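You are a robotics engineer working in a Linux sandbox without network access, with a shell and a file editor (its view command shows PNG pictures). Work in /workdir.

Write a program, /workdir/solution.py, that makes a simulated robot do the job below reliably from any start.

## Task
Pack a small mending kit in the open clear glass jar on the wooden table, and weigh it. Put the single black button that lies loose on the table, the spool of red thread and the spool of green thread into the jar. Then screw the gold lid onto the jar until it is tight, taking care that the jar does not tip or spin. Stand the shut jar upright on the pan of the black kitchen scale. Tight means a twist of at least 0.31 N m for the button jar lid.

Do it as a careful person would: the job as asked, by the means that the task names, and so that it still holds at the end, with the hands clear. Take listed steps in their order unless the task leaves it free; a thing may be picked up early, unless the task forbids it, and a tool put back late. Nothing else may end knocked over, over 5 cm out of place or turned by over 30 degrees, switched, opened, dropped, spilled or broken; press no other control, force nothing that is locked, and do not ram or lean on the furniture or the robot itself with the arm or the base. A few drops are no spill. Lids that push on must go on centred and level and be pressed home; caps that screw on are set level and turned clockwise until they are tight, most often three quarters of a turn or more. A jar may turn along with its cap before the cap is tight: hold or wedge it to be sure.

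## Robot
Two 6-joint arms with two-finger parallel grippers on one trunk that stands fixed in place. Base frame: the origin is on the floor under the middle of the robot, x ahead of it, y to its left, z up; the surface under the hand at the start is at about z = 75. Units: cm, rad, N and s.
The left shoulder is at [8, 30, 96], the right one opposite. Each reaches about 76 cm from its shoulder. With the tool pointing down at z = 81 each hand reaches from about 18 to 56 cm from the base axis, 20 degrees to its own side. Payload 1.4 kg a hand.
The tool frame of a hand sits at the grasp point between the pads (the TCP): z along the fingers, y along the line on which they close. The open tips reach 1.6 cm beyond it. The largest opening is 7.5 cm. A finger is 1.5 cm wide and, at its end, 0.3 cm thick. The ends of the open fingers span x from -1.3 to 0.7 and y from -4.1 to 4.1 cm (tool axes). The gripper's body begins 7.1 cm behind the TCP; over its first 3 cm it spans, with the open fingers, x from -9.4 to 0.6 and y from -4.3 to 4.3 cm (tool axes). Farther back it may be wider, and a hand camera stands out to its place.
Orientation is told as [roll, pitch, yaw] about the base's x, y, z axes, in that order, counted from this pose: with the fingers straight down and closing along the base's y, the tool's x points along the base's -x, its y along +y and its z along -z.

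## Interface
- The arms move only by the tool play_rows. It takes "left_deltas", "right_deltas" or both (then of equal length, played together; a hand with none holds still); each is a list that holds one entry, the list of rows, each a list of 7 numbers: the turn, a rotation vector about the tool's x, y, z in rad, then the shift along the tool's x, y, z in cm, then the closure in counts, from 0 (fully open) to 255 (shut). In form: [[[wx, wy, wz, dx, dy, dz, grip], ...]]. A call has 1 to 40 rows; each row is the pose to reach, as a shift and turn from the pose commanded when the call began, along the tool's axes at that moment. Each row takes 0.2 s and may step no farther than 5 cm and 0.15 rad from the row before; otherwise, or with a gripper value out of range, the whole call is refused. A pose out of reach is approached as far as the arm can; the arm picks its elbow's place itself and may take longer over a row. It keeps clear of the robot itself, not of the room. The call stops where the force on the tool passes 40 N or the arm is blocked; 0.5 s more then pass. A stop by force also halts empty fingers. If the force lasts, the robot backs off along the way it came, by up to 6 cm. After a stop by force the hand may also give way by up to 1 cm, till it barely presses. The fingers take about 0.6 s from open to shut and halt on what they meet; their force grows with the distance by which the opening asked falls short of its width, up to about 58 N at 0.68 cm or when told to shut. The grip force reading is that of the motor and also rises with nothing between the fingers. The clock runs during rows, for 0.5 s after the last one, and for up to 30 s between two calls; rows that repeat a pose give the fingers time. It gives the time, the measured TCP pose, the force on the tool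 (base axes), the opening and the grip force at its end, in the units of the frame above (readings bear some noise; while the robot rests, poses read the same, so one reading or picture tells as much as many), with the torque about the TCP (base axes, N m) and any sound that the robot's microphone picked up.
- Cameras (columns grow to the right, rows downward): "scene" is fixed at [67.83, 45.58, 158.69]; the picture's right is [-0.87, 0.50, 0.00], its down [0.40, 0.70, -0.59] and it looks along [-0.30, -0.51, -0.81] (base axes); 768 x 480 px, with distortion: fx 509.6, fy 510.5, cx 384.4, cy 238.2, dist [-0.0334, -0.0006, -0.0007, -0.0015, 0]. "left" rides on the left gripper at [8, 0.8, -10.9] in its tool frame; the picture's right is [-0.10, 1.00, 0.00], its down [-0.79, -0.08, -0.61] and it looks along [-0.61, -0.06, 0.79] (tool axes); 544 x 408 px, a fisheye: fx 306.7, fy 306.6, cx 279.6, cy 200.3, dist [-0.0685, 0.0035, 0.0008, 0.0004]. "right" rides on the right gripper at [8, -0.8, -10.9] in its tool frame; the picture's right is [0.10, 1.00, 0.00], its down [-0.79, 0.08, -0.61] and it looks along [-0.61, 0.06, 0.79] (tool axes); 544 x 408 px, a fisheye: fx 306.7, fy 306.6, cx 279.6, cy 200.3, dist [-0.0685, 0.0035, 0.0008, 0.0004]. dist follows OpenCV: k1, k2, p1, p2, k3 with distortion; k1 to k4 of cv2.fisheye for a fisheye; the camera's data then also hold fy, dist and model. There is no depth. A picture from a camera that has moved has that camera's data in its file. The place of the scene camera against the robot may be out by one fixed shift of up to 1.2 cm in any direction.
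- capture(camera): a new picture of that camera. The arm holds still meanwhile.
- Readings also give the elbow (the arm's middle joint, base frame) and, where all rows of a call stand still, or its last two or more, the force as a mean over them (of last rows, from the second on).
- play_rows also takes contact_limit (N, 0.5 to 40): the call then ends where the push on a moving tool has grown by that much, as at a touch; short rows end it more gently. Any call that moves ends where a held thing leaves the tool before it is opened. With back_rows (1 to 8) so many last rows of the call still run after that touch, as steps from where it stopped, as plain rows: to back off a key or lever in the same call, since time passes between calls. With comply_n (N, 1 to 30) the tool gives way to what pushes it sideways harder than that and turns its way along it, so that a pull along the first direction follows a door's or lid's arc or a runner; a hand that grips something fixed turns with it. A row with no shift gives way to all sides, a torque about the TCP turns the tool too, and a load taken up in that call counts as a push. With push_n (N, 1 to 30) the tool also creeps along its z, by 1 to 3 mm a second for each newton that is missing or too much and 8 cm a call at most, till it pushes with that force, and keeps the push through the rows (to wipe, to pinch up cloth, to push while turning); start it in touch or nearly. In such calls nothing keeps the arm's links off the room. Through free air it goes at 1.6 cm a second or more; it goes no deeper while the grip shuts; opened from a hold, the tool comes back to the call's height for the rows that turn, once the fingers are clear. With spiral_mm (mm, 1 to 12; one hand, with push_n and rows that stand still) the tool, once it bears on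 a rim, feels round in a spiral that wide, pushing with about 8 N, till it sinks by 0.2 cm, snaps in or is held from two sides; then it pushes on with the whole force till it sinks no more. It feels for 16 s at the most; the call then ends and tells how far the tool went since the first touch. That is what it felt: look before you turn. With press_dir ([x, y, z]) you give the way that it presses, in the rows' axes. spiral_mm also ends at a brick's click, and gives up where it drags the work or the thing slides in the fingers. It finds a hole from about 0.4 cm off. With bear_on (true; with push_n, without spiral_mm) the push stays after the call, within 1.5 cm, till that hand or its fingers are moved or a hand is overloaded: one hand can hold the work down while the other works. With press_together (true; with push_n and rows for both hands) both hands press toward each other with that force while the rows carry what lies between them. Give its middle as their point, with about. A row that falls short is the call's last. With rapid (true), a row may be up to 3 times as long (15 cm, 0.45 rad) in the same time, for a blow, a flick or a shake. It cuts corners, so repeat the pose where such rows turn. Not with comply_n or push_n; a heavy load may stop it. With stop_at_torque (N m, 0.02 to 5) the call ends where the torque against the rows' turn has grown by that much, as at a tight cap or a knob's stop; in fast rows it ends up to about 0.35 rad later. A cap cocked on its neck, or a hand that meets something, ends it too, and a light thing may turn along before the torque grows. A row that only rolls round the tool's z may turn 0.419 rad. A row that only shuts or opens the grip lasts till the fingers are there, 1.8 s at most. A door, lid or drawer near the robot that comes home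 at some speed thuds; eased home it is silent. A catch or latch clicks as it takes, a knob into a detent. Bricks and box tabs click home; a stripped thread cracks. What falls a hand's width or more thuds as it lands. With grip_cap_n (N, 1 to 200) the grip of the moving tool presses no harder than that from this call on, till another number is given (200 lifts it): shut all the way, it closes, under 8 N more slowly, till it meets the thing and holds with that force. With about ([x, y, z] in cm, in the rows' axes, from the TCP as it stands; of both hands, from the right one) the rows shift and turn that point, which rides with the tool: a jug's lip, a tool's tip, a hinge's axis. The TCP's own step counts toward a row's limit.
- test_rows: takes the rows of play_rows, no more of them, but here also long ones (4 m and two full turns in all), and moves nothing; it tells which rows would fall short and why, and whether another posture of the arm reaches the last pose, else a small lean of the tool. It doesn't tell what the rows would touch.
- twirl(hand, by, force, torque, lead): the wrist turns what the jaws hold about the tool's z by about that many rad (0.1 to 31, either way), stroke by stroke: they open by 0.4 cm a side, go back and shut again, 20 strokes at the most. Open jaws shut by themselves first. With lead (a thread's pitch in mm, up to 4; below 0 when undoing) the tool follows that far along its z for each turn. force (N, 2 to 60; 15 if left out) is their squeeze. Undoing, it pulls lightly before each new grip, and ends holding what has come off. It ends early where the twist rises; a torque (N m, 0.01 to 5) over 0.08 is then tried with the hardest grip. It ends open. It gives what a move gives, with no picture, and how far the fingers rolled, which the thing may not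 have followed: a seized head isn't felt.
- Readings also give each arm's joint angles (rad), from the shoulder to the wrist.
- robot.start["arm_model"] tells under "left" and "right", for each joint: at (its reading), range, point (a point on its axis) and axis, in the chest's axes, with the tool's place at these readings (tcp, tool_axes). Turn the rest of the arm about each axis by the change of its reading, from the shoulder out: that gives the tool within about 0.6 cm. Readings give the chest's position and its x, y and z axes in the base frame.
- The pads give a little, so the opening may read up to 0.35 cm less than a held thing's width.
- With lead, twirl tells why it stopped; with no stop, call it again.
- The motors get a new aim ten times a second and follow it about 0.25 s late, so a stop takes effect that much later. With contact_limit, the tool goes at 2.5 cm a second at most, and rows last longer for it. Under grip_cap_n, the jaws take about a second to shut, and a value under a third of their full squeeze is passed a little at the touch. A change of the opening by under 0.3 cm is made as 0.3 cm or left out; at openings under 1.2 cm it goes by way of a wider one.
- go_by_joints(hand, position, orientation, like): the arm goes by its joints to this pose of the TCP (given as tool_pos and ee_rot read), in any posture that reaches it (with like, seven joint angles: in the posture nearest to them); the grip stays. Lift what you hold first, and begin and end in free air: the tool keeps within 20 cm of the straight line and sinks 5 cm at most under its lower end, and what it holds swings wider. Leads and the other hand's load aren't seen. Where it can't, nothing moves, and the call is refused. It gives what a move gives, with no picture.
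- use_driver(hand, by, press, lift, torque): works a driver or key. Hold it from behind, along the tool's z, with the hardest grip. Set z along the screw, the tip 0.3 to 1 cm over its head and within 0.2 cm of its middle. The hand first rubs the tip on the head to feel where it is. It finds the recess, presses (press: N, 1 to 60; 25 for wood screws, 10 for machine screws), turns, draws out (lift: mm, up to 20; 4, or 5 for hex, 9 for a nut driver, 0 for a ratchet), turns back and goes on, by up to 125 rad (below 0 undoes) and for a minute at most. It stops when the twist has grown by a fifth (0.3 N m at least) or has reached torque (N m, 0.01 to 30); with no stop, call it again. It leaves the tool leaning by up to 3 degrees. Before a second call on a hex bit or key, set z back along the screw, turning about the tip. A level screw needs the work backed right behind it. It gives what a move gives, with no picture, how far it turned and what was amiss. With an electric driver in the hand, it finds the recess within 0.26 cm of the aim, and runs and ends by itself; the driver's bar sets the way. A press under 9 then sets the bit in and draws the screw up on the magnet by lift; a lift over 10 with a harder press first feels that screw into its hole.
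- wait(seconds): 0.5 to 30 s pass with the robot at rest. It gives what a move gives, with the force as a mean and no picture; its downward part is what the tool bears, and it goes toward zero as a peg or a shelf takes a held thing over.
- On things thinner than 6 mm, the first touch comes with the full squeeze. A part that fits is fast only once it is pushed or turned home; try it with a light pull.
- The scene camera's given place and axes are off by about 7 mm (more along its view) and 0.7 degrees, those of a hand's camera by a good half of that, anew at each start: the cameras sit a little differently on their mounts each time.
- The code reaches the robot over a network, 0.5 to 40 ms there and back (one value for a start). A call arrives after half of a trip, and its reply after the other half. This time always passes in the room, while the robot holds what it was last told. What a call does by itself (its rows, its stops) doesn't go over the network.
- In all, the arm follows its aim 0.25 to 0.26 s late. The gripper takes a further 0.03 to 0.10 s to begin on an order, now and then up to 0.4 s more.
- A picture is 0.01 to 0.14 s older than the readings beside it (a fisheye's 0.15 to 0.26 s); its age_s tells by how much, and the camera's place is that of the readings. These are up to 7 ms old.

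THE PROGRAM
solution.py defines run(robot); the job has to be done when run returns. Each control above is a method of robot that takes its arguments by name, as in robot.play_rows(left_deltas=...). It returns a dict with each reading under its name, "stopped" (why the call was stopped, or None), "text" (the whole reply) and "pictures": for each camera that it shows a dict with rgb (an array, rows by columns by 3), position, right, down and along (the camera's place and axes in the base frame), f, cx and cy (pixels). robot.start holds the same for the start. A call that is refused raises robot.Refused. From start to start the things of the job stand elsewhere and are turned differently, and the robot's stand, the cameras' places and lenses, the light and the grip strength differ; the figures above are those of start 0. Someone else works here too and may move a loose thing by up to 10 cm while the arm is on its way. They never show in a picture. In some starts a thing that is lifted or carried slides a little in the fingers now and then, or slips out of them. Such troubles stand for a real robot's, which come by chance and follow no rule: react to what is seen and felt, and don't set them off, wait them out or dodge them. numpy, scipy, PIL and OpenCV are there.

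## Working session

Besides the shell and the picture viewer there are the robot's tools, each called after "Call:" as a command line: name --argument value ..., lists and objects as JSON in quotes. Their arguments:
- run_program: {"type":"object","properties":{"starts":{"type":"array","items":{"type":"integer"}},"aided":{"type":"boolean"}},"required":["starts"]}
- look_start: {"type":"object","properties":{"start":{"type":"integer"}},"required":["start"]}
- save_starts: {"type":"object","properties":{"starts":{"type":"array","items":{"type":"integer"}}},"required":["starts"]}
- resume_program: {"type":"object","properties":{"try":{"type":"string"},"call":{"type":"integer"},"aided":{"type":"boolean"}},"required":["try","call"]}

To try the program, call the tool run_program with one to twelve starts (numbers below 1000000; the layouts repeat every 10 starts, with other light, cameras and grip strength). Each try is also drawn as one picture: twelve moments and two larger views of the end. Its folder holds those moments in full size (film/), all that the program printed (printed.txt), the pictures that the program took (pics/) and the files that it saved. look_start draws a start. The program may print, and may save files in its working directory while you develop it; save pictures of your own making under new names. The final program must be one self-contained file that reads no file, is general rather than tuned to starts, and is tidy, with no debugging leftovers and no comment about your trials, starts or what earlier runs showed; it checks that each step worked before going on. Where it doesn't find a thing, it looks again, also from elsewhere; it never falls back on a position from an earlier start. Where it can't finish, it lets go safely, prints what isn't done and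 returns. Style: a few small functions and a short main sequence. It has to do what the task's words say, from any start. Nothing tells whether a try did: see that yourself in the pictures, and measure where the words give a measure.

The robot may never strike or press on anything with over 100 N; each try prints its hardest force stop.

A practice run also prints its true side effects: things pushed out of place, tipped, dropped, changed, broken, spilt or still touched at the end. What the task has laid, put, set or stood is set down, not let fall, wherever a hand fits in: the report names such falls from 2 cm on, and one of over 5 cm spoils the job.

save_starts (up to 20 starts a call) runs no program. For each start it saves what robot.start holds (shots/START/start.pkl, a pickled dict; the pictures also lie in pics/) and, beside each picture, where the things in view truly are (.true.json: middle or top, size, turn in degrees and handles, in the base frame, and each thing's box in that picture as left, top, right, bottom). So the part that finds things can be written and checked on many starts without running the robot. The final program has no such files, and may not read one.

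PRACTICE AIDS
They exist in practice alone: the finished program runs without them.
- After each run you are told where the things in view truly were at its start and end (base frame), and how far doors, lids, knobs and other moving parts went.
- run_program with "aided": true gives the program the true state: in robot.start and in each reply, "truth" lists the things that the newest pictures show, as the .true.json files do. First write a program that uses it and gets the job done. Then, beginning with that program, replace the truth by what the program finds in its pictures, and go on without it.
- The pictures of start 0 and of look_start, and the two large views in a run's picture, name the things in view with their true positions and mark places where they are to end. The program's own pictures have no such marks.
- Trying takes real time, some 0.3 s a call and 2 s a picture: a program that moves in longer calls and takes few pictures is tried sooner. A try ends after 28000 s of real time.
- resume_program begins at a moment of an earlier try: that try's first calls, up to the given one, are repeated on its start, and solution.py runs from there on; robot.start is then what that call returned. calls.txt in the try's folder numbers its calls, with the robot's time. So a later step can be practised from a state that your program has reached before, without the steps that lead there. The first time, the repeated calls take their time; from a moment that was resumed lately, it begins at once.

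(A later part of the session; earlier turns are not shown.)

View /workdir/v/a.png

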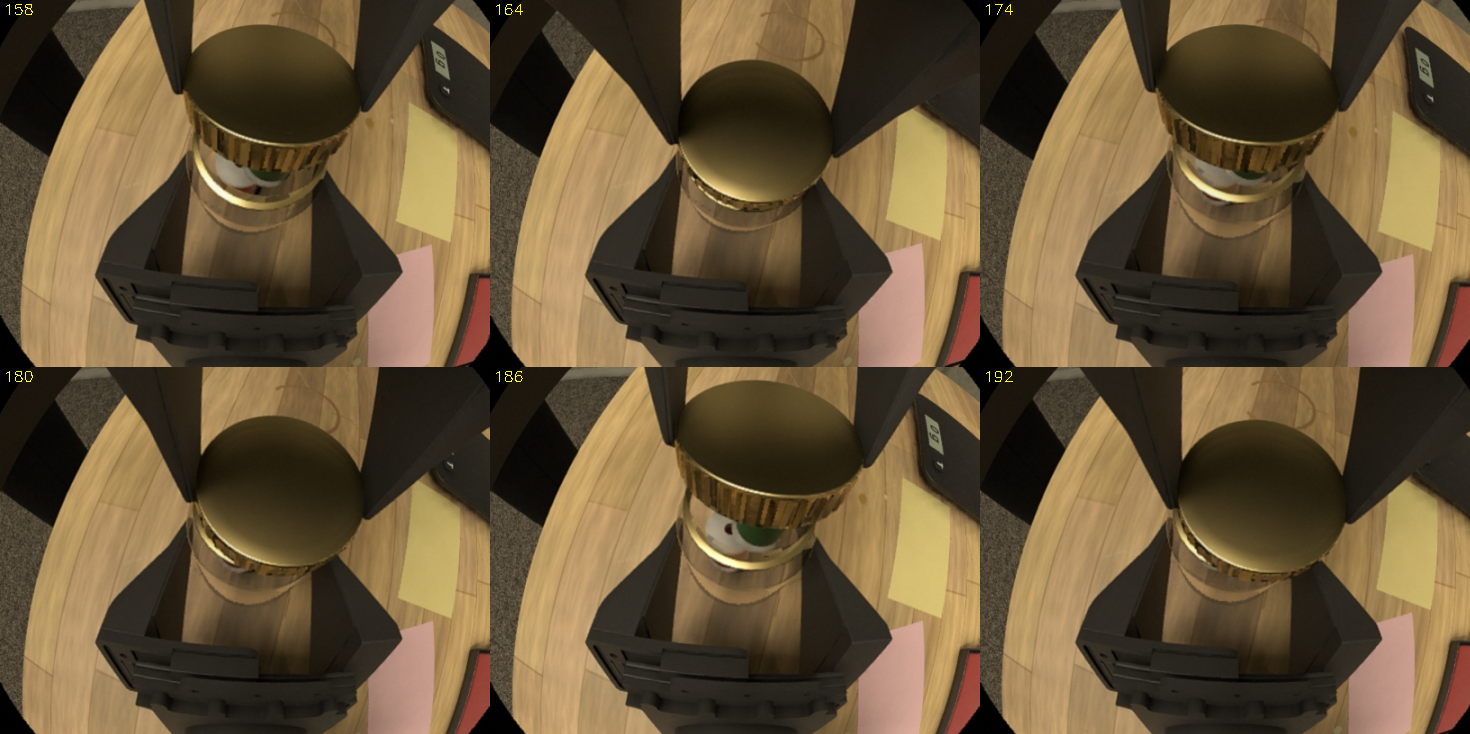

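```bash
cd /workdir && ls && cat mk.sh && wc -l src/*.py && cat src/a_head.py src/b_view.py
```

```text
__pycache__
caps.py
collect.py
data.py
dev.py
devhead.py
ev.py
ev2.py
ev3.py
geo.py
kin.py
lag.py
lg.py
lg2.py
mk.sh
mont.py
o1.txt
off.py
old
pics
reg.pkl
rp.py
runs
shots
solution.py
src
src_v1
start0
t12.py
t13.py
t14.py
tr.py
v
vis.py
x0.py
#!/bin/bash
# mk.sh [dev script]: builds solution.py
if [ -n "$1" ]; then cat src/*.py devhead.py $1 > solution.py; else cat src/*.py | grep -v '# dev$' > solution.py; fi
python3 -m py_compile solution.py && wc -l solution.py
   69 src/a_head.py
  109 src/b_view.py
  169 src/c_find.py
   30 src/d_shape.py
  200 src/e_hand.py
   91 src/f_desk.py
  379 src/g_job.py
 1047 total
"""Packs the button and the two spools into the jar, screws the lid on and stands the jar on the scale.

The arms' readings are off by centimetres and degrees, so every picture from a hand is matched to
the grain of the table as the scene camera sees it. That tells where the hand truly is, and things
are then found in the pictures by their known shapes. Lengths are in cm and angles in degrees.
"""
from contextlib import suppress
from functools import partial

import cv2
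import numpy as np
from scipy.optimize import minimize
from scipy.spatial.transform import Rotation

TABLE = 75.0
UP = np.array([0.0, 0.0, 1.0])
RING_RADIUS, RING_HEIGHT = 2.845, 8.2  # the gold collar under the jar's neck
JAR_RADIUS, JAR_HEIGHT = 3.6, 9.8
LID_RADIUS, LID_HEIGHT = 3.05, 1.5
SEATED_HEIGHT, SHUT_HEIGHT = 10.45, 10.15  # of the lid's top: at the start of the thread, and tight
SPOOL_RADIUS, SPOOL_HEIGHT = 1.4, 4.3
SCALE_HEIGHT, PAN_OFFSET = 1.8, 1.8  # the pan's middle lies that far beyond the scale's
TRUNK_FRONT, TRUNK_TOP = 16.3, 85.0
TRAVEL_HEIGHT = 16.0  # over the table; a held thing then clears the jar
TRIES = 7
TIGHT = 0.5  # N m; 0.31 is asked for, and the readings may be off by 0.1


class Failed(Exception):
    """A step went wrong. Every step can be begun again from where it broke off."""


def expect(condition, complaint):
    if not condition:
        raise Failed(complaint)


def flat(heading):
    """The level unit vector, or vectors, of a heading."""
    angle = np.radians(heading)
    return np.stack([np.cos(angle), np.sin(angle), 0 * angle], -1)


def circle(count):
    return flat(np.arange(count) * 360 / count)


def unit(vectors):
    return vectors / np.linalg.norm(vectors, axis=-1, keepdims=True)


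def turn(vector):
    return Rotation.from_rotvec(vector).as_matrix()


def grid(centre, reach, step):
    """Points on a level square about the centre."""
    ticks = np.arange(-reach, reach + 1e-6, step)
    return centre + np.stack(np.meshgrid(ticks, ticks, [0.0], indexing="ij"), -1)[:, :, 0]


def blur(image, sigma):
    return cv2.GaussianBlur(image, (0, 0), sigma)


def ramp(value, zero, one):
    return np.clip((value - zero) / (one - zero), 0, 1)


# ---------------------------------------------------------------- pictures

class View:
    """A picture and its camera. Colours are brightness, warmth and greenness, counted from the wood's."""

    def __init__(self, picture, position=None, axes=None):
        self.picture = picture
        self.position = np.array(picture["position"], float) if position is None else position
        self.axes = camera_axes(picture) if axes is None else axes
        red, green, blue = blur(np.log(picture["rgb"].astype(np.float32) + 4), 0.6).transpose(2, 0, 1)
        self.image = np.dstack([(red + green + blue) / 3, red - blue, green - (red + blue) / 2])
        table = self.colours(grid(np.array([40.0, 0.0, TABLE]), 24, 0.5)).reshape(-1, 3)
        table = table[(table[:, 0] > 3.4) & (table[:, 1] > 0.25)]
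        self.image -= np.median(table, 0) if len(table) > 50 else np.array([4.9, 0.65, 0.07], np.float32)
        wood = (abs(blur(self.image, 0.8)) < [0.6, 0.22, 0.07]).all(-1).astype(np.float32)
        self.wood = np.dstack([self.image[..., 0], cv2.erode(wood, np.ones((5, 5)), borderValue=0)])

    def hide(self, parts):
        """Blanks what lies behind these convex parts, each given by points on it."""
        hidden = np.zeros(self.image.shape[:2], np.uint8)
        for points in parts:
            pixels = project(self.picture, (points - self.position) @ self.axes)
            cv2.fillConvexPoly(hidden, cv2.convexHull(pixels.astype(np.int32)), 1)
        self.image[cv2.dilate(hidden, np.ones((5, 5))) > 0] = np.nan

    def colours(self, points, image=None):
        """What the picture shows at these points; NaN outside it."""
        pixels = project(self.picture, (points - self.position) @ self.axes).astype(np.float32)
        pixels = pixels.reshape(len(points), -1, 2)
        found = cv2.remap(self.image if image is None else image, pixels, None, cv2.INTER_LINEAR,
                          borderValue=(np.nan,) * 3)
        return found.reshape(points.shape[:-1] + (-1,))

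    def grain(self, points):
        """The wood's fine pattern on a grid of table points, and where bare wood is seen."""
        seen = np.nan_to_num(self.colours(points, self.wood))
        bare = (seen[..., 1] > 0.99).astype(np.float32)

        def smooth(values, sigma):
            return blur(values * bare, sigma) / (blur(bare, sigma) + 1e-6)

        band = smooth(seen[..., 0], 1) - smooth(seen[..., 0], 4)
        return bare * band / np.sqrt(smooth(band ** 2, 8) + 0.005 ** 2), bare

    def register(self, scene):
        """Moves this camera till its grain lies on the scene camera's; tells whether that worked."""
        middle = self.position + self.axes[:, 2] * 20 * np.sqrt(1 + self.axes[2, 2])
        middle[2] = TABLE
        points = grid(middle, 24, 0.3)
        fit = cv2.matchTemplate(np.pad(scene.grain(points)[0], 17), self.grain(points)[0], cv2.TM_CCORR)
        self.position = self.position + 0.3 * np.append(np.array(np.unravel_index(fit.argmax(), fit.shape)) - 17, 0)
        for step in (0.5, 0.28, 0.16):
            points = grid(middle, 24, step)
            wanted, known = scene.grain(points)
            for _ in range(10):
                seen, bare = self.grain(points)
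                both = cv2.erode(bare * known, np.ones((3, 3)))
                use = both > 0
                if use.sum() * step ** 2 < 100:
                    return False
                weight = 1 / (0.15 + blur((seen - wanted) ** 2 * both, 3) / (blur(both, 3) + 1e-6))[use] ** 2
                rays = points[use] - self.position
                slope = np.stack(np.gradient((seen + wanted) / 2, step), -1)[use]
                slope = np.column_stack([slope, -(slope * rays[:, :2]).sum(1) / rays[:, 2]])
                jacobian = np.hstack([slope, np.cross(rays, slope)])
                normal = (jacobian.T * weight) @ jacobian + np.diag([10] * 3 + [4000] * 3)
                change = 1.5 * np.linalg.solve(normal, jacobian.T @ (weight * (seen - wanted)[use]))
                self.position, self.axes = self.position + change[:3], turn(change[3:]) @ self.axes
        self.match = np.corrcoef(seen[use], wanted[use])[0, 1]
        return self.match > 0.55


def camera_axes(picture):
    return Rotation.from_matrix(np.column_stack([picture[key] for key in ("right", "down", "along")])).as_matrix()


def project(picture, points):
    """The pixels of points that are given in the camera's own axes."""
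    k, across = picture["dist"], points[..., :2]
    if picture["model"] == "fisheye":
        radius = np.linalg.norm(across, axis=-1, keepdims=True) + 1e-9
        angle = np.arctan2(radius, points[..., 2:])
        across = across / radius * angle * np.polyval([k[3], k[2], k[1], k[0], 1], angle ** 2)
    else:
        across = across / np.maximum(points[..., 2:], 1e-3)
        square = np.minimum((across ** 2).sum(-1, keepdims=True), 2)
        skew = np.array([k[3], k[2]])
        across = across * (np.polyval([k[4], k[1], k[0], 1], square) + 2 * (across @ skew)[..., None]) + square * skew
    return across * [picture["f"], picture["fy"]] + [picture["cx"], picture["cy"]]


def camera_mount(pictures, mount, axes):
    """Where a hand's camera truly sits in the tool frame, from the open fingertips in its pictures."""
    tips = np.array([[0.58, -3.88, 1.1], [0.58, 3.88, 1.1]])
    light = np.max([picture["rgb"].mean(-1) for picture in pictures], 0)
    seen = []
    for column, row in np.round(project(pictures[0], (tips - mount) @ axes)).astype(int):
        patch = cv2.resize(light[row - 25:row + 45, column - 30:column + 30], None, fx=5, fy=5,
                           interpolation=cv2.INTER_CUBIC)
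        dark = (patch < np.percentile(patch, [5, 60]).mean()).astype(np.uint8)
        _, labels, stats, _ = cv2.connectedComponentsWithStats(dark)
        rows, columns = np.nonzero(labels == 1 + stats[1:, cv2.CC_STAT_AREA].argmax())
        end = rows < rows.min() + 25
        seen.append([column - 30.4 + columns[end].mean() / 5, row - 25.4 + rows[end].mean() / 5])
    fit = minimize(lambda place: ((project(pictures[0], (tips - place) @ axes) - seen) ** 2).sum(), mount)
    trace("mount", fit.x - mount, fit.fun)  # dev
    return fit.x if fit.fun < 16 and np.linalg.norm(fit.x - mount) < 2.2 else mount
```

```bash
cd /workdir && cat src/c_find.py src/d_shape.py
```

```text
# ---------------------------------------------------------------- finding things
# A score tells for each of many places, from 0 to 1, how much the thing seems to be there.

def contrast(colours):
    return np.linalg.norm(colours * [1, 1, 4], axis=-1)


def mean(values):
    """The mean over a thing's sample points; those outside the picture count as nothing."""
    return np.nan_to_num(values).reshape(len(values), -1).mean(1)


def around(view, places, radius, count=24):
    return view.colours(places[:, None] + radius * circle(count))


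def closed(values):
    """The mean over the weaker half of an outline, so that an open one counts little."""
    return np.sort(np.nan_to_num(values), axis=1)[:, :values.shape[1] // 2].mean(1)


def neutral(colours):
    """How surely a colour is white, grey or black."""
    return ramp(abs(colours[..., 1] + 0.3), 0.38, 0.22) * ramp(abs(colours[..., 2] + 0.05), 0.16, 0.08)


def gold(colours):
    """How surely a colour is gold, or its glare."""
    return np.maximum(ramp(colours[..., 2], 0.0, 0.05) * ramp(colours[..., 1], -0.3, -0.1), ramp(colours[..., 0], 0.15, 0.3))


def button_score(view, places, _heading):
    core, inside, outside = (around(view, places, radius, 16) for radius in (0.4, 0.8, 1.4))
    step = outside - inside
    edge = np.tanh(step[..., 0] + step[..., 1]).clip(0) * ramp(outside[..., 0], -1.0, -0.6)
    return closed(edge) * mean(neutral(core) * ramp(core[..., 0], 0.1, -0.2))


def ring_score(view, places, _heading):
    width = max(0.3, np.linalg.norm(view.position - places.mean(0)) * 2.5 / view.picture["f"])
    inner, ring, outer = (around(view, places, RING_RADIUS + shift, 48) for shift in (-width, 0, width))
    ridge = contrast(ring - (inner + outer) / 2) - contrast(inner - outer) / 2
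    return mean(np.tanh(ridge / 0.35).clip(-0.2) * ramp(np.maximum(inner, outer)[..., 0], -1.1, -0.7))


def lid_score(view, places, _heading):
    core, inside, outside = (around(view, places, radius, 48) for radius in (2.1, LID_RADIUS - 0.35, LID_RADIUS + 0.25))
    edge = np.tanh((contrast(inside - outside) - contrast(inside - core)) / 0.4).clip(0)
    return mean(gold(core)) * (closed(edge) + mean(edge)) / 2


def rim_score(view, places, axis):
    """Sharper than lid_score, for a lid seen from near by: the edges of its top and of its side."""
    sight = places.mean(0) - view.position
    level = sight - (sight @ axis) * axis
    ways = unit(np.cross(axis, circle(64)))
    away = ways @ unit(level) + LID_RADIUS / np.linalg.norm(level)
    arcs = np.vstack([ways[(away < 0) | (sight @ axis < -2)] * (LID_RADIUS - 0.03),
                      ways[away < 0] * LID_RADIUS - LID_HEIGHT * axis])
    ends = ways[(away < 0) != np.roll(away < 0, 1)] * LID_RADIUS
    sides = np.vstack([ends - depth * axis for depth in np.linspace(0.2, LID_HEIGHT - 0.2, 7)])
    along = np.vstack([np.cross(axis, arcs), np.broadcast_to(axis, sides.shape)])
    pixel = unit(np.cross(along, sight)) * np.linalg.norm(sight) / view.picture["f"]
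    one, other = (view.colours(places[:, None] + np.vstack([arcs, sides]) + side * pixel) for side in (-1, 1))
    return mean(np.tanh(contrast(one - other) / 0.5))


def spool_score(thread):
    """The score of a spool with such thread: upright if the heading is None, else lying along it."""
    def score(view, places, heading):
        axis = UP if heading is None else flat(heading)
        sight = unit(view.position - places)
        side = unit(np.cross(axis, sight))
        frame = np.stack([np.broadcast_to(axis, side.shape) * np.sign(sight @ axis + 1e-9)[:, None],
                          side, np.cross(side, axis)], 1)

        def at(points):
            return view.colours(places[:, None] + np.array(points) @ frame)

        band = thread(at([(a, 1.2 * np.sin(b), 1.2 * np.cos(b)) for a in (-1.5, -0.7, 0.1) for b in (-0.7, 0, 0.7)]))
        beside = thread(at([(a, b, 0) for a in (-1.2, 0, 1.2) for b in (-1.65, 1.65)] + [(-2.5, 0, 1.4)]))
        face, past = (at([(2.13, *(radius * way[:2])) for way in circle(16)]) for radius in (1.05, 1.65))
        white = neutral(face) * ramp(face[..., 0], -0.7, -0.3)
        edge = mean(np.tanh(contrast(face - past) / 0.5) * white)
        return np.sqrt(mean(band)) * (1 - mean(beside)) * (0.15 + 0.85 * edge)
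    return score


def red_thread(colours):
    return ramp(colours[..., 2], -0.15, -0.3) * ramp(colours[..., 1], 0.3, 0.6)


def green_thread(colours):
    return ramp(colours[..., 2], 0.18, 0.32) * ramp(colours[..., 1], -0.7, -0.5)


def scale_score(view, places, heading):
    """The place is the middle of the scale's top; the heading leads from its display to its pan."""
    def at(points):
        return view.colours(places[:, None] + np.array(points) @ flat(np.array([heading, heading + 90])))

    def outline(length, width):
        return at([(a * length, b) for a in (-1, 1) for b in (-6, -4, 4, 6)]
                  + [(a, b * width) for a in (-8, -4, 0, 4, 8) for b in (-1, 1)])

    inside, outside = outline(10.4, 7.9), outline(11.8, 9.3)
    display = at([(-8.6, b) for b in (-2.4, -1.8, 1.8, 2.4)]) - at([(-6.2, b) for b in (-2.4, -1.8, 1.8, 2.4)])
    edge = mean(neutral(inside) * np.tanh((outside - inside)[..., 1] / 0.4).clip(0))
    return edge * (0.6 + 0.4 * mean(ramp(display[..., 0], 0.05, 0.25)))


def rate(score, view, places, pose):
    return np.concatenate([score(view, part, pose) for part in np.array_split(places, 1 + len(places) // 4000)])


def pinpoint(score, view, place, reach=0.5, axis=UP):
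    """The best score near a place at any height, and where it is: a round thing's size tells its distance."""
    sight = unit(place - view.position)
    side = unit(np.cross(sight, view.axes[:, 1]))
    for step, count in ((0.08, int(reach / 0.08)), (0.03, 3), (0.01, 3)):
        ticks = np.arange(-count, count + 1) * step
        shifts = np.stack(np.meshgrid(ticks, ticks, 3 * ticks[abs(ticks) < 0.2 + reach / 3]), -1).reshape(-1, 3)
        places = place + shifts @ [side, np.cross(sight, side), sight]
        scores = rate(score, view, places, axis)
        place = places[scores.argmax()]
    return scores.max(), place


class Thing:
    """Something to look for. Its poses are pairs of a heading and the height of its place over the table."""

    def __init__(self, name, score, least, step, poses, width, height):
        self.name, self.score, self.least, self.step, self.poses = name, score, least, step, poses
        self.width, self.height, self.place, self.heading = width, height, None, None

    def best(self, view, centre, reach):
        """The best score near the centre, with its place and heading."""
        found = []
        for heading, height in self.poses:
            places = grid(np.append(centre[:2], TABLE + height), reach, self.step).reshape(-1, 3)
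            scores = rate(self.score, view, places, heading)
            found += [(scores[index], places[index], heading) for index in scores.argsort()[-4:]]
        found = sorted(found, key=lambda entry: -entry[0])[:6]
        return max((self.refine(view, place, heading) for _, place, heading in found), key=lambda entry: entry[0])

    def refine(self, view, place, heading):
        for step in self.step * np.array([1 / 3, 1 / 9, 1 / 27]):
            places = grid(place, 3 * step, step).reshape(-1, 3)
            headings = [None] if heading is None else heading + np.array([0, -1, 1]) * 15 * step / self.step
            scores = np.array([self.score(view, places, other) for other in headings])
            row, column = np.unravel_index(scores.argmax(), scores.shape)
            place, heading = places[column], headings[row]
        return scores.max(), place, heading

    def find(self, views, reach, centre=None):
        """Looks for the thing where it last was, or about the centre; notes its place and tells whether it was seen."""
        centre = self.place if centre is None else centre
        score, place, heading = max((self.best(view, centre, reach) for view in views), key=lambda entry: entry[0])
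        trace("find", self.name, score, place, heading, reach)  # dev
        if score >= self.least:
            self.place, self.heading = place, heading
        return score >= self.least


def spool(colour, thread):
    poses = [(None, SPOOL_HEIGHT / 2)] + [(heading, SPOOL_RADIUS) for heading in np.arange(0.0, 180, 30)]
    return Thing(f"the spool of {colour} thread", spool_score(thread), 0.45, 0.5, poses, 2 * SPOOL_RADIUS, SPOOL_HEIGHT)


# ---------------------------------------------------------------- the hands

def block(xs, ys, zs):
    return np.stack(np.meshgrid(*(np.linspace(low, high, 2 + int(high - low)) for low, high in (xs, ys, zs))), -1).reshape(-1, 3)


def gripper_parts(width):
    """Points on the two fingers, on their rail and on the camera, in the tool frame."""
    finger = []
    for z in np.linspace(1.6, -6, 12):
        back = np.interp(z, [-5.1, -4.3, -2.9, -0.8, 1.6], [-9.4, -7, -5, -3, -0.8])
        finger.append(block((back, 0.7), (width / 2, width / 2 + min(2.4, 0.8 - 0.32 * z)), (z, z)))
    finger = np.vstack(finger)
    return finger, finger * [1, -1, 1], block((-9.4, 0.3), (-4.6, 4.6), (-10, -6)), block((7, 9.8), (-2, 2), (-12.8, -10))


def aim(heading, tilt):
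    """Tool axes that close level and lean the fingers from straight down toward the heading.

    The camera is then under the hand; with the heading turned round and a tilt below 0 it is on top.
    """
    return Rotation.from_euler("ZY", [heading, 180 - tilt], degrees=True).as_matrix()



def lean(axes):
    """The heading and the tilt of tool axes that close level."""
    heading = np.arctan2(-axes[0, 1], axes[1, 1])
    return np.degrees([heading, np.arctan2(axes[:2, 2] @ [np.cos(heading), np.sin(heading)], -axes[2, 2])])
```

```bash
cd /workdir && cat src/e_hand.py src/f_desk.py
```

```text
def gap(pose, goal):
    """The shift and the turn (rad) that lead from one pose, a place and its axes, to another."""
    return np.append(goal[0] - pose[0], Rotation.from_matrix(goal[1] @ pose[1].T).as_rotvec())


def shifted(pose, change):
    return pose[0] + change[:3], turn(change[3:]) @ pose[1]


def raised(pose, rise):
    return pose[0] + rise * UP, pose[1]


def backed(pose, distance):
    return pose[0] - distance * pose[1][:, 2], pose[1]


def overhead(pose, height=TRAVEL_HEIGHT):
    """The pose, raised to that height over the table if it is lower."""
    return raised(pose, max(0, TABLE + height - pose[0][2]))


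class Hand:
    """An arm that learns from its pictures how far its readings are off."""

    def __init__(self, robot, side):
        self.robot, self.side, self.reading = robot, side, robot.start
        self.model = {key: np.array(value) for key, value in robot.start["arm_model"][side].items()}
        self.chest = np.array(robot.start["chest position"])
        self.shoulder = self.chest + self.model["point"][0]
        picture, (position, axes) = robot.start["pictures"][side], self.read()
        self.mount, self.camera = (picture["position"] - position) @ axes, axes.T @ camera_axes(picture)
        self.offsets, self.doubt = np.zeros(13), np.diag([0.05] * 7 + [1.0] * 3 + [0.015] * 3) ** 2
        self.seen_at, self.grip = self.value("joint angles"), 0
        self.load = self.held = self.taken_at = None  # a thing, its place in the tool frame, the pose of the grasp

    def value(self, name):
        return np.array(self.reading[f"{self.side}_{name}"])

    def read(self):
        return self.value("tool_pos"), Rotation.from_euler("xyz", self.value("ee_rot")).as_matrix() @ aim(0, 0)

    def pose(self):
        return shifted(self.read(), self.chain(self.value("joint angles"))[1] @ self.offsets)

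    def on_side(self, x, y, z, heading, tilt):
        """A pose that is given for the left hand, on this hand's side."""
        sign = 1 if self.side == "left" else -1
        return np.array([x, sign * y, z], float), aim(sign * heading, tilt)

    def bearing(self, place):
        """The heading from the shoulder to a place."""
        x, y, _ = place - self.shoulder
        return np.degrees(np.arctan2(y, x))

    def chain(self, angles):
        """The tool's pose at these joint angles, and how it changes with each joint and with the map."""
        rotation, origin, lines = np.eye(3), self.chest, []
        for point, axis, angle in zip(self.model["point"], self.model["axis"], angles - self.model["at"]):
            point, axis = origin + rotation @ point, rotation @ axis
            step = turn(axis * angle)
            rotation, origin = step @ rotation, point + step @ (origin - point)
            lines.append((point, axis))
        tcp, (points, axes) = origin + rotation @ self.model["tcp"], np.array(lines).transpose(1, 0, 2)
        jacobian = np.vstack([np.hstack([np.cross(axes, tcp - points), axes]), np.eye(6)]).T
        return (tcp, rotation @ self.model["tool_axes"].T), jacobian

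    def solve(self, goal):
        """What the readings will be at the goal, and by how much (rad) the joints then clear their ends."""
        angles, (low, high) = self.model["at"], self.model["range"].T
        weights = np.array([1, 1, 1, 20, 20, 20])
        for _ in range(25):
            pose, jacobian = self.chain(angles)
            error, slope = jacobian @ self.offsets, jacobian[:, :7] * weights[:, None]
            miss = gap(shifted(pose, error), goal) * weights
            if np.linalg.norm(miss) < 0.05:
                return shifted(goal, -error), np.minimum(angles - low, high - angles)[high > low].min()
            step = np.linalg.solve(slope.T @ slope + 4 * np.eye(7), slope.T @ miss)
            angles = np.clip(angles + step / max(1, 2 * abs(step).max()), low, high)
        return shifted(goal, -error), -1

    def row(self, goal, start=None):
        """The turn and the shift to the goal, in the tool's axes."""
        pose = self.read() if start is None else self.solve(start)[0]
        change = gap(pose, self.solve(goal)[0])
        return np.append(change[3:] @ pose[1], change[:3] @ pose[1])

    def deltas(self, rows):
        return {f"{self.side}_deltas": [[[*map(float, row), self.grip] for row in rows]]}

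    def reaches(self, goals):
        """Tells whether the arm can go through these poses, with some room to spare."""
        if any(self.solve(goal)[1] < 0.08 for goal in goals):
            return False
        nearer = [self.row(shifted(goal, np.array([-0.7, 0, -0.7, 0, 0, 0]))) for goal in goals]
        return "fall short" not in self.robot.test_rows(**self.deltas(nearer))["text"]

    def play(self, rows, **options):
        self.reading = self.robot.play_rows(**self.deltas(rows), **options)
        expect(not self.reading["stopped"], f"the {self.side} hand stopped ({self.reading['stopped']})")

    def move(self, goal, speed=20.0, start=None):
        """Goes straight to the goal, easing in and out.

        From a given start it goes by dead reckoning, so that no force builds up against what it touches.
        """
        row = self.row(goal, start)
        count = int(np.ceil(1.6 * max(np.linalg.norm(row[3:]) / (0.2 * speed), np.linalg.norm(row[:3]) / 0.145, 0.01)))
        parts = (1 - np.cos(np.linspace(0, np.pi, min(count, 39) + 1)[1:])) / 2
        self.play(np.outer([*parts, 1], row))

    def miss(self, goal):
        return np.linalg.norm(gap(self.pose(), goal) * [1, 1, 1, 11, 11, 11])

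    def settle(self, goal, within=0.25, speed=10.0):
        """Goes to the goal and makes up for the joints' lag."""
        for _ in range(5):
            if self.miss(goal) > within:
                self.move(goal, speed)
        expect(self.miss(goal) < within + 0.6, f"the {self.side} hand fell short of its goal")

    def travel(self, goal):
        """Goes up, across and down to the goal; by way of an easy pose if the straight way is out of reach."""
        if np.linalg.norm(gap(self.pose(), goal)[:2]) > 3:
            self.move(overhead(self.pose()), 15)
            self.move(overhead(goal))
            if self.miss(overhead(goal)) > 4:
                self.move(self.on_side(34, 20, 95, -15, 15))
                self.move(overhead(goal))
        self.settle(goal, 1.2, 15)

    def park(self):
        self.travel(self.on_side(24, 37, 99, 10, 15))

    def touch_down(self, height):
        """Sinks in short steps till the hand, or what it holds, rests on something; the TCP's height is then about this."""
        stalls = 0
        while stalls < (2 if self.pose()[0][2] < height + 0.5 else 6):
            before = self.pose()
            expect(before[0][2] > height - 1.5, "there is nothing under the hand")
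            self.move(raised(before, -0.3), 3)
            stalls = stalls + 1 if before[0][2] - self.pose()[0][2] < 0.1 else 0
        trace("touch", self.side, self.pose()[0][2] - height, stalls, self.value("force"))  # dev
        expect(self.pose()[0][2] < height + 1.2, "something is in the hand's way")

    def open(self, width=7.5):
        self.grip, self.load = int(np.clip(255 * (1 - width / 7.5), 0, 255)), None
        self.play(np.zeros((3, 6)))

    def let_go(self, width=7.5):
        self.open(width)
        self.move(backed(self.pose(), 6), 8)

    def shut(self, thing, force=200):
        self.grip, self.load = 255, thing
        self.play(np.zeros((6, 6)), grip_cap_n=force)
        trace("shut", self.side, self.value("gripper_width"), self.value("finger_force"))  # dev
        position, axes = self.taken_at = self.pose()
        self.held = (thing.place - position) @ axes
        if not self.holds():
            self.let_go(thing.width + 1.5)
            raise Failed(f"the fingers missed {thing.name}")

    def holds(self):
        return self.load is not None and -0.7 < self.value("gripper_width") - self.load.width < 0.4

    def load_place(self):
        position, axes = self.pose()
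        return position + axes @ self.held

    def bringing(self, place, axes):
        """The pose with these axes in which the held thing is at that place."""
        return place - axes @ self.held, axes

    def look(self, scene=None, picture=None):
        """Takes a picture and, if the scene camera's is given, learns from it where the hand is."""
        position, axes = self.pose()
        picture = picture or self.robot.capture(camera=self.side)["pictures"][self.side]
        view = View(picture, position + axes @ self.mount, axes @ self.camera)
        view.hide([position + part @ axes.T for part in gripper_parts(self.value("gripper_width"))[:3]])
        if scene and view.register(scene):
            axes = view.axes @ self.camera.T
            self.learn(gap(self.pose(), (view.position - axes @ self.mount, axes)))
        else:
            trace("unregistered", self.side, getattr(view, "match", 0)) if scene else 0  # dev
            view.position, view.axes = position + axes @ self.mount, axes @ self.camera
        return view

    def learn(self, error):
        """A step of a Kalman filter for the offsets of the joints and the map, from the error of the pose or the place."""
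        angles, count = self.value("joint angles"), len(error)
        jacobian, way = self.chain(angles)[1][:count], np.linalg.norm(angles - self.seen_at)
        trace("fix", self.side, error * [1, 1, 1, 57, 57, 57][:count], way)  # dev
        self.doubt += np.diag([0] * 7 + [0.2] * 3 + [0.005] * 3) ** 2 * (0.1 + way)
        noise = np.diag(([0.03] * 3 + [0.002] * 3)[:count]) ** 2
        gain = self.doubt @ jacobian.T @ np.linalg.inv(jacobian @ self.doubt @ jacobian.T + noise)
        self.offsets = self.offsets + gain @ error
        self.doubt, self.seen_at = self.doubt - gain @ jacobian @ self.doubt, angles



# ---------------------------------------------------------------- the table

class Desk:
    """The robot and the things of the job, with what is known of their places."""

    def __init__(self, robot):
        self.robot, self.left, self.right = robot, Hand(robot, "left"), Hand(robot, "right")
        self.button = Thing("the button", button_score, 0.38, 0.35, [(None, 0.35)], 2.2, 0.4)
        self.red, self.green = spool("red", red_thread), spool("green", green_thread)
        self.jar = Thing("the jar", ring_score, 0.25, 0.25, [(None, RING_HEIGHT)], 2 * JAR_RADIUS, JAR_HEIGHT)
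        self.lid = Thing("the lid", lid_score, 0.28, 0.35, [(None, LID_HEIGHT - 0.05)], 2 * LID_RADIUS, LID_HEIGHT)
        self.shut_jar = Thing("the shut jar", lid_score, 0.28, 0.35,
                              [(None, SHUT_HEIGHT), (None, SHUT_HEIGHT + SCALE_HEIGHT)], 2 * LID_RADIUS, SHUT_HEIGHT)
        self.scale = Thing("the scale", scale_score, 0.42, 1.2,
                           [(heading, SCALE_HEIGHT) for heading in np.arange(0.0, 360, 15)], 22.0, SCALE_HEIGHT)
        self.loose, self.scene, self.turned = [self.button, self.red, self.green, self.jar, self.lid], None, 0

    def picture(self):
        return View(self.robot.capture(camera="scene")["pictures"]["scene"])

    def tour(self, hand):
        """The hand's views from two places that overlook its side of the table."""
        views = []
        for pose in ((28, 13, 96, -10, -6), (48, 14, 95, -20, 18)):
            hand.travel(hand.on_side(*pose))
            hand.play(np.zeros((1, 6)))
            views.append(hand.look(self.scene))
        return views

    def survey(self):
        """Maps the table, finds out how the hands' cameras sit, and looks for everything."""
        self.left.park()
        self.right.park()
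        self.scene, views = self.picture(), []
        for hand in (self.left, self.right):
            self.left.park()
            views += self.tour(hand)
            pictures = [self.robot.start["pictures"][hand.side]] + [view.picture for view in views[-2:]]
            hand.mount = camera_mount(pictures, hand.mount, hand.camera)
            hand.look(self.scene, views[-1].picture)
        for thing in self.loose:
            if not thing.find(views + [self.scene], 32, np.array([40.0, -6.0])):
                expect(self.search(thing), f"{thing.name} is not to be seen")

    def search(self, thing):
        """Looks all over the table for a thing, with the scene camera and the empty hands."""
        views = []
        if self.right.load is self.jar:
            self.right.let_go()
        for hand, other in ((self.right, self.left), (self.left, self.right)):
            other.park()
            if hand is self.right or not hand.holds():
                views += self.tour(hand)
                hand.park()
        return thing.find(views + [self.picture()], 42, np.array([50.0, -4.0]))

    def confirm(self, thing, view):
        """Makes sure that a thing is still about where it was; if not, finds it and fails."""
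        before = thing.place
        expect(thing.find([view], 2.5) or thing.find([view], 12) or self.search(thing), f"{thing.name} is not to be seen")
        expect(np.linalg.norm((thing.place - before)[:2]) < 2, f"{thing.name} keeps moving")

    def track(self, view, but):
        """Follows the things that stand in the way, in case they have been moved."""
        for thing in self.loose:
            if thing.height > 2 and thing not in (but, self.right.load):
                thing.find([view], 1.5) or thing.find([view], 11)

    def clearance(self, pose, width, but):
        """How far the gripper in this pose keeps from the trunk, the other hand and the things on the table."""
        points = pose[0] + np.vstack(gripper_parts(width)) @ pose[1].T
        posts = [(thing.place, thing.width / 2 + (0.3 if thing.heading is None else 1.2), thing.height)
                 for thing in self.loose if thing not in (but, self.right.load, self.left.load)]
        if self.right.load is self.jar:
            position, axes = self.right.pose()
            posts += [(position, 4.5, 10), (position - 10 * axes[:, 2], 5, 25), (position + axes @ self.right.mount, 2, 22)]
        gaps = [np.maximum(np.linalg.norm((points - place)[:, :2], axis=1) - radius, points[:, 2] - TABLE - height)
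                for place, radius, height in posts]
        return np.min(gaps + [np.maximum(points[:, 0] - TRUNK_FRONT, points[:, 2] - TRUNK_TOP)])

    def choose(self, hand, options, width, but):
        """Of options, each a cost and the poses of a way down, the cheapest that is clear and within reach."""
        rooms = [min(self.clearance(pose, width, but) for pose in poses) for _, poses in options]
        rated = [(cost + 2 * max(0, 2 - room), poses) for (cost, poses), room in zip(options, rooms) if room > 0]
        for cost, poses in sorted(rated, key=lambda entry: entry[0]):
            if hand.reaches([overhead(poses[0]), *poses]):
                trace("choose", cost, lean(poses[-1][1]))  # dev
                return poses
        raise Failed(f"there is no room to get at {but.name}")
```

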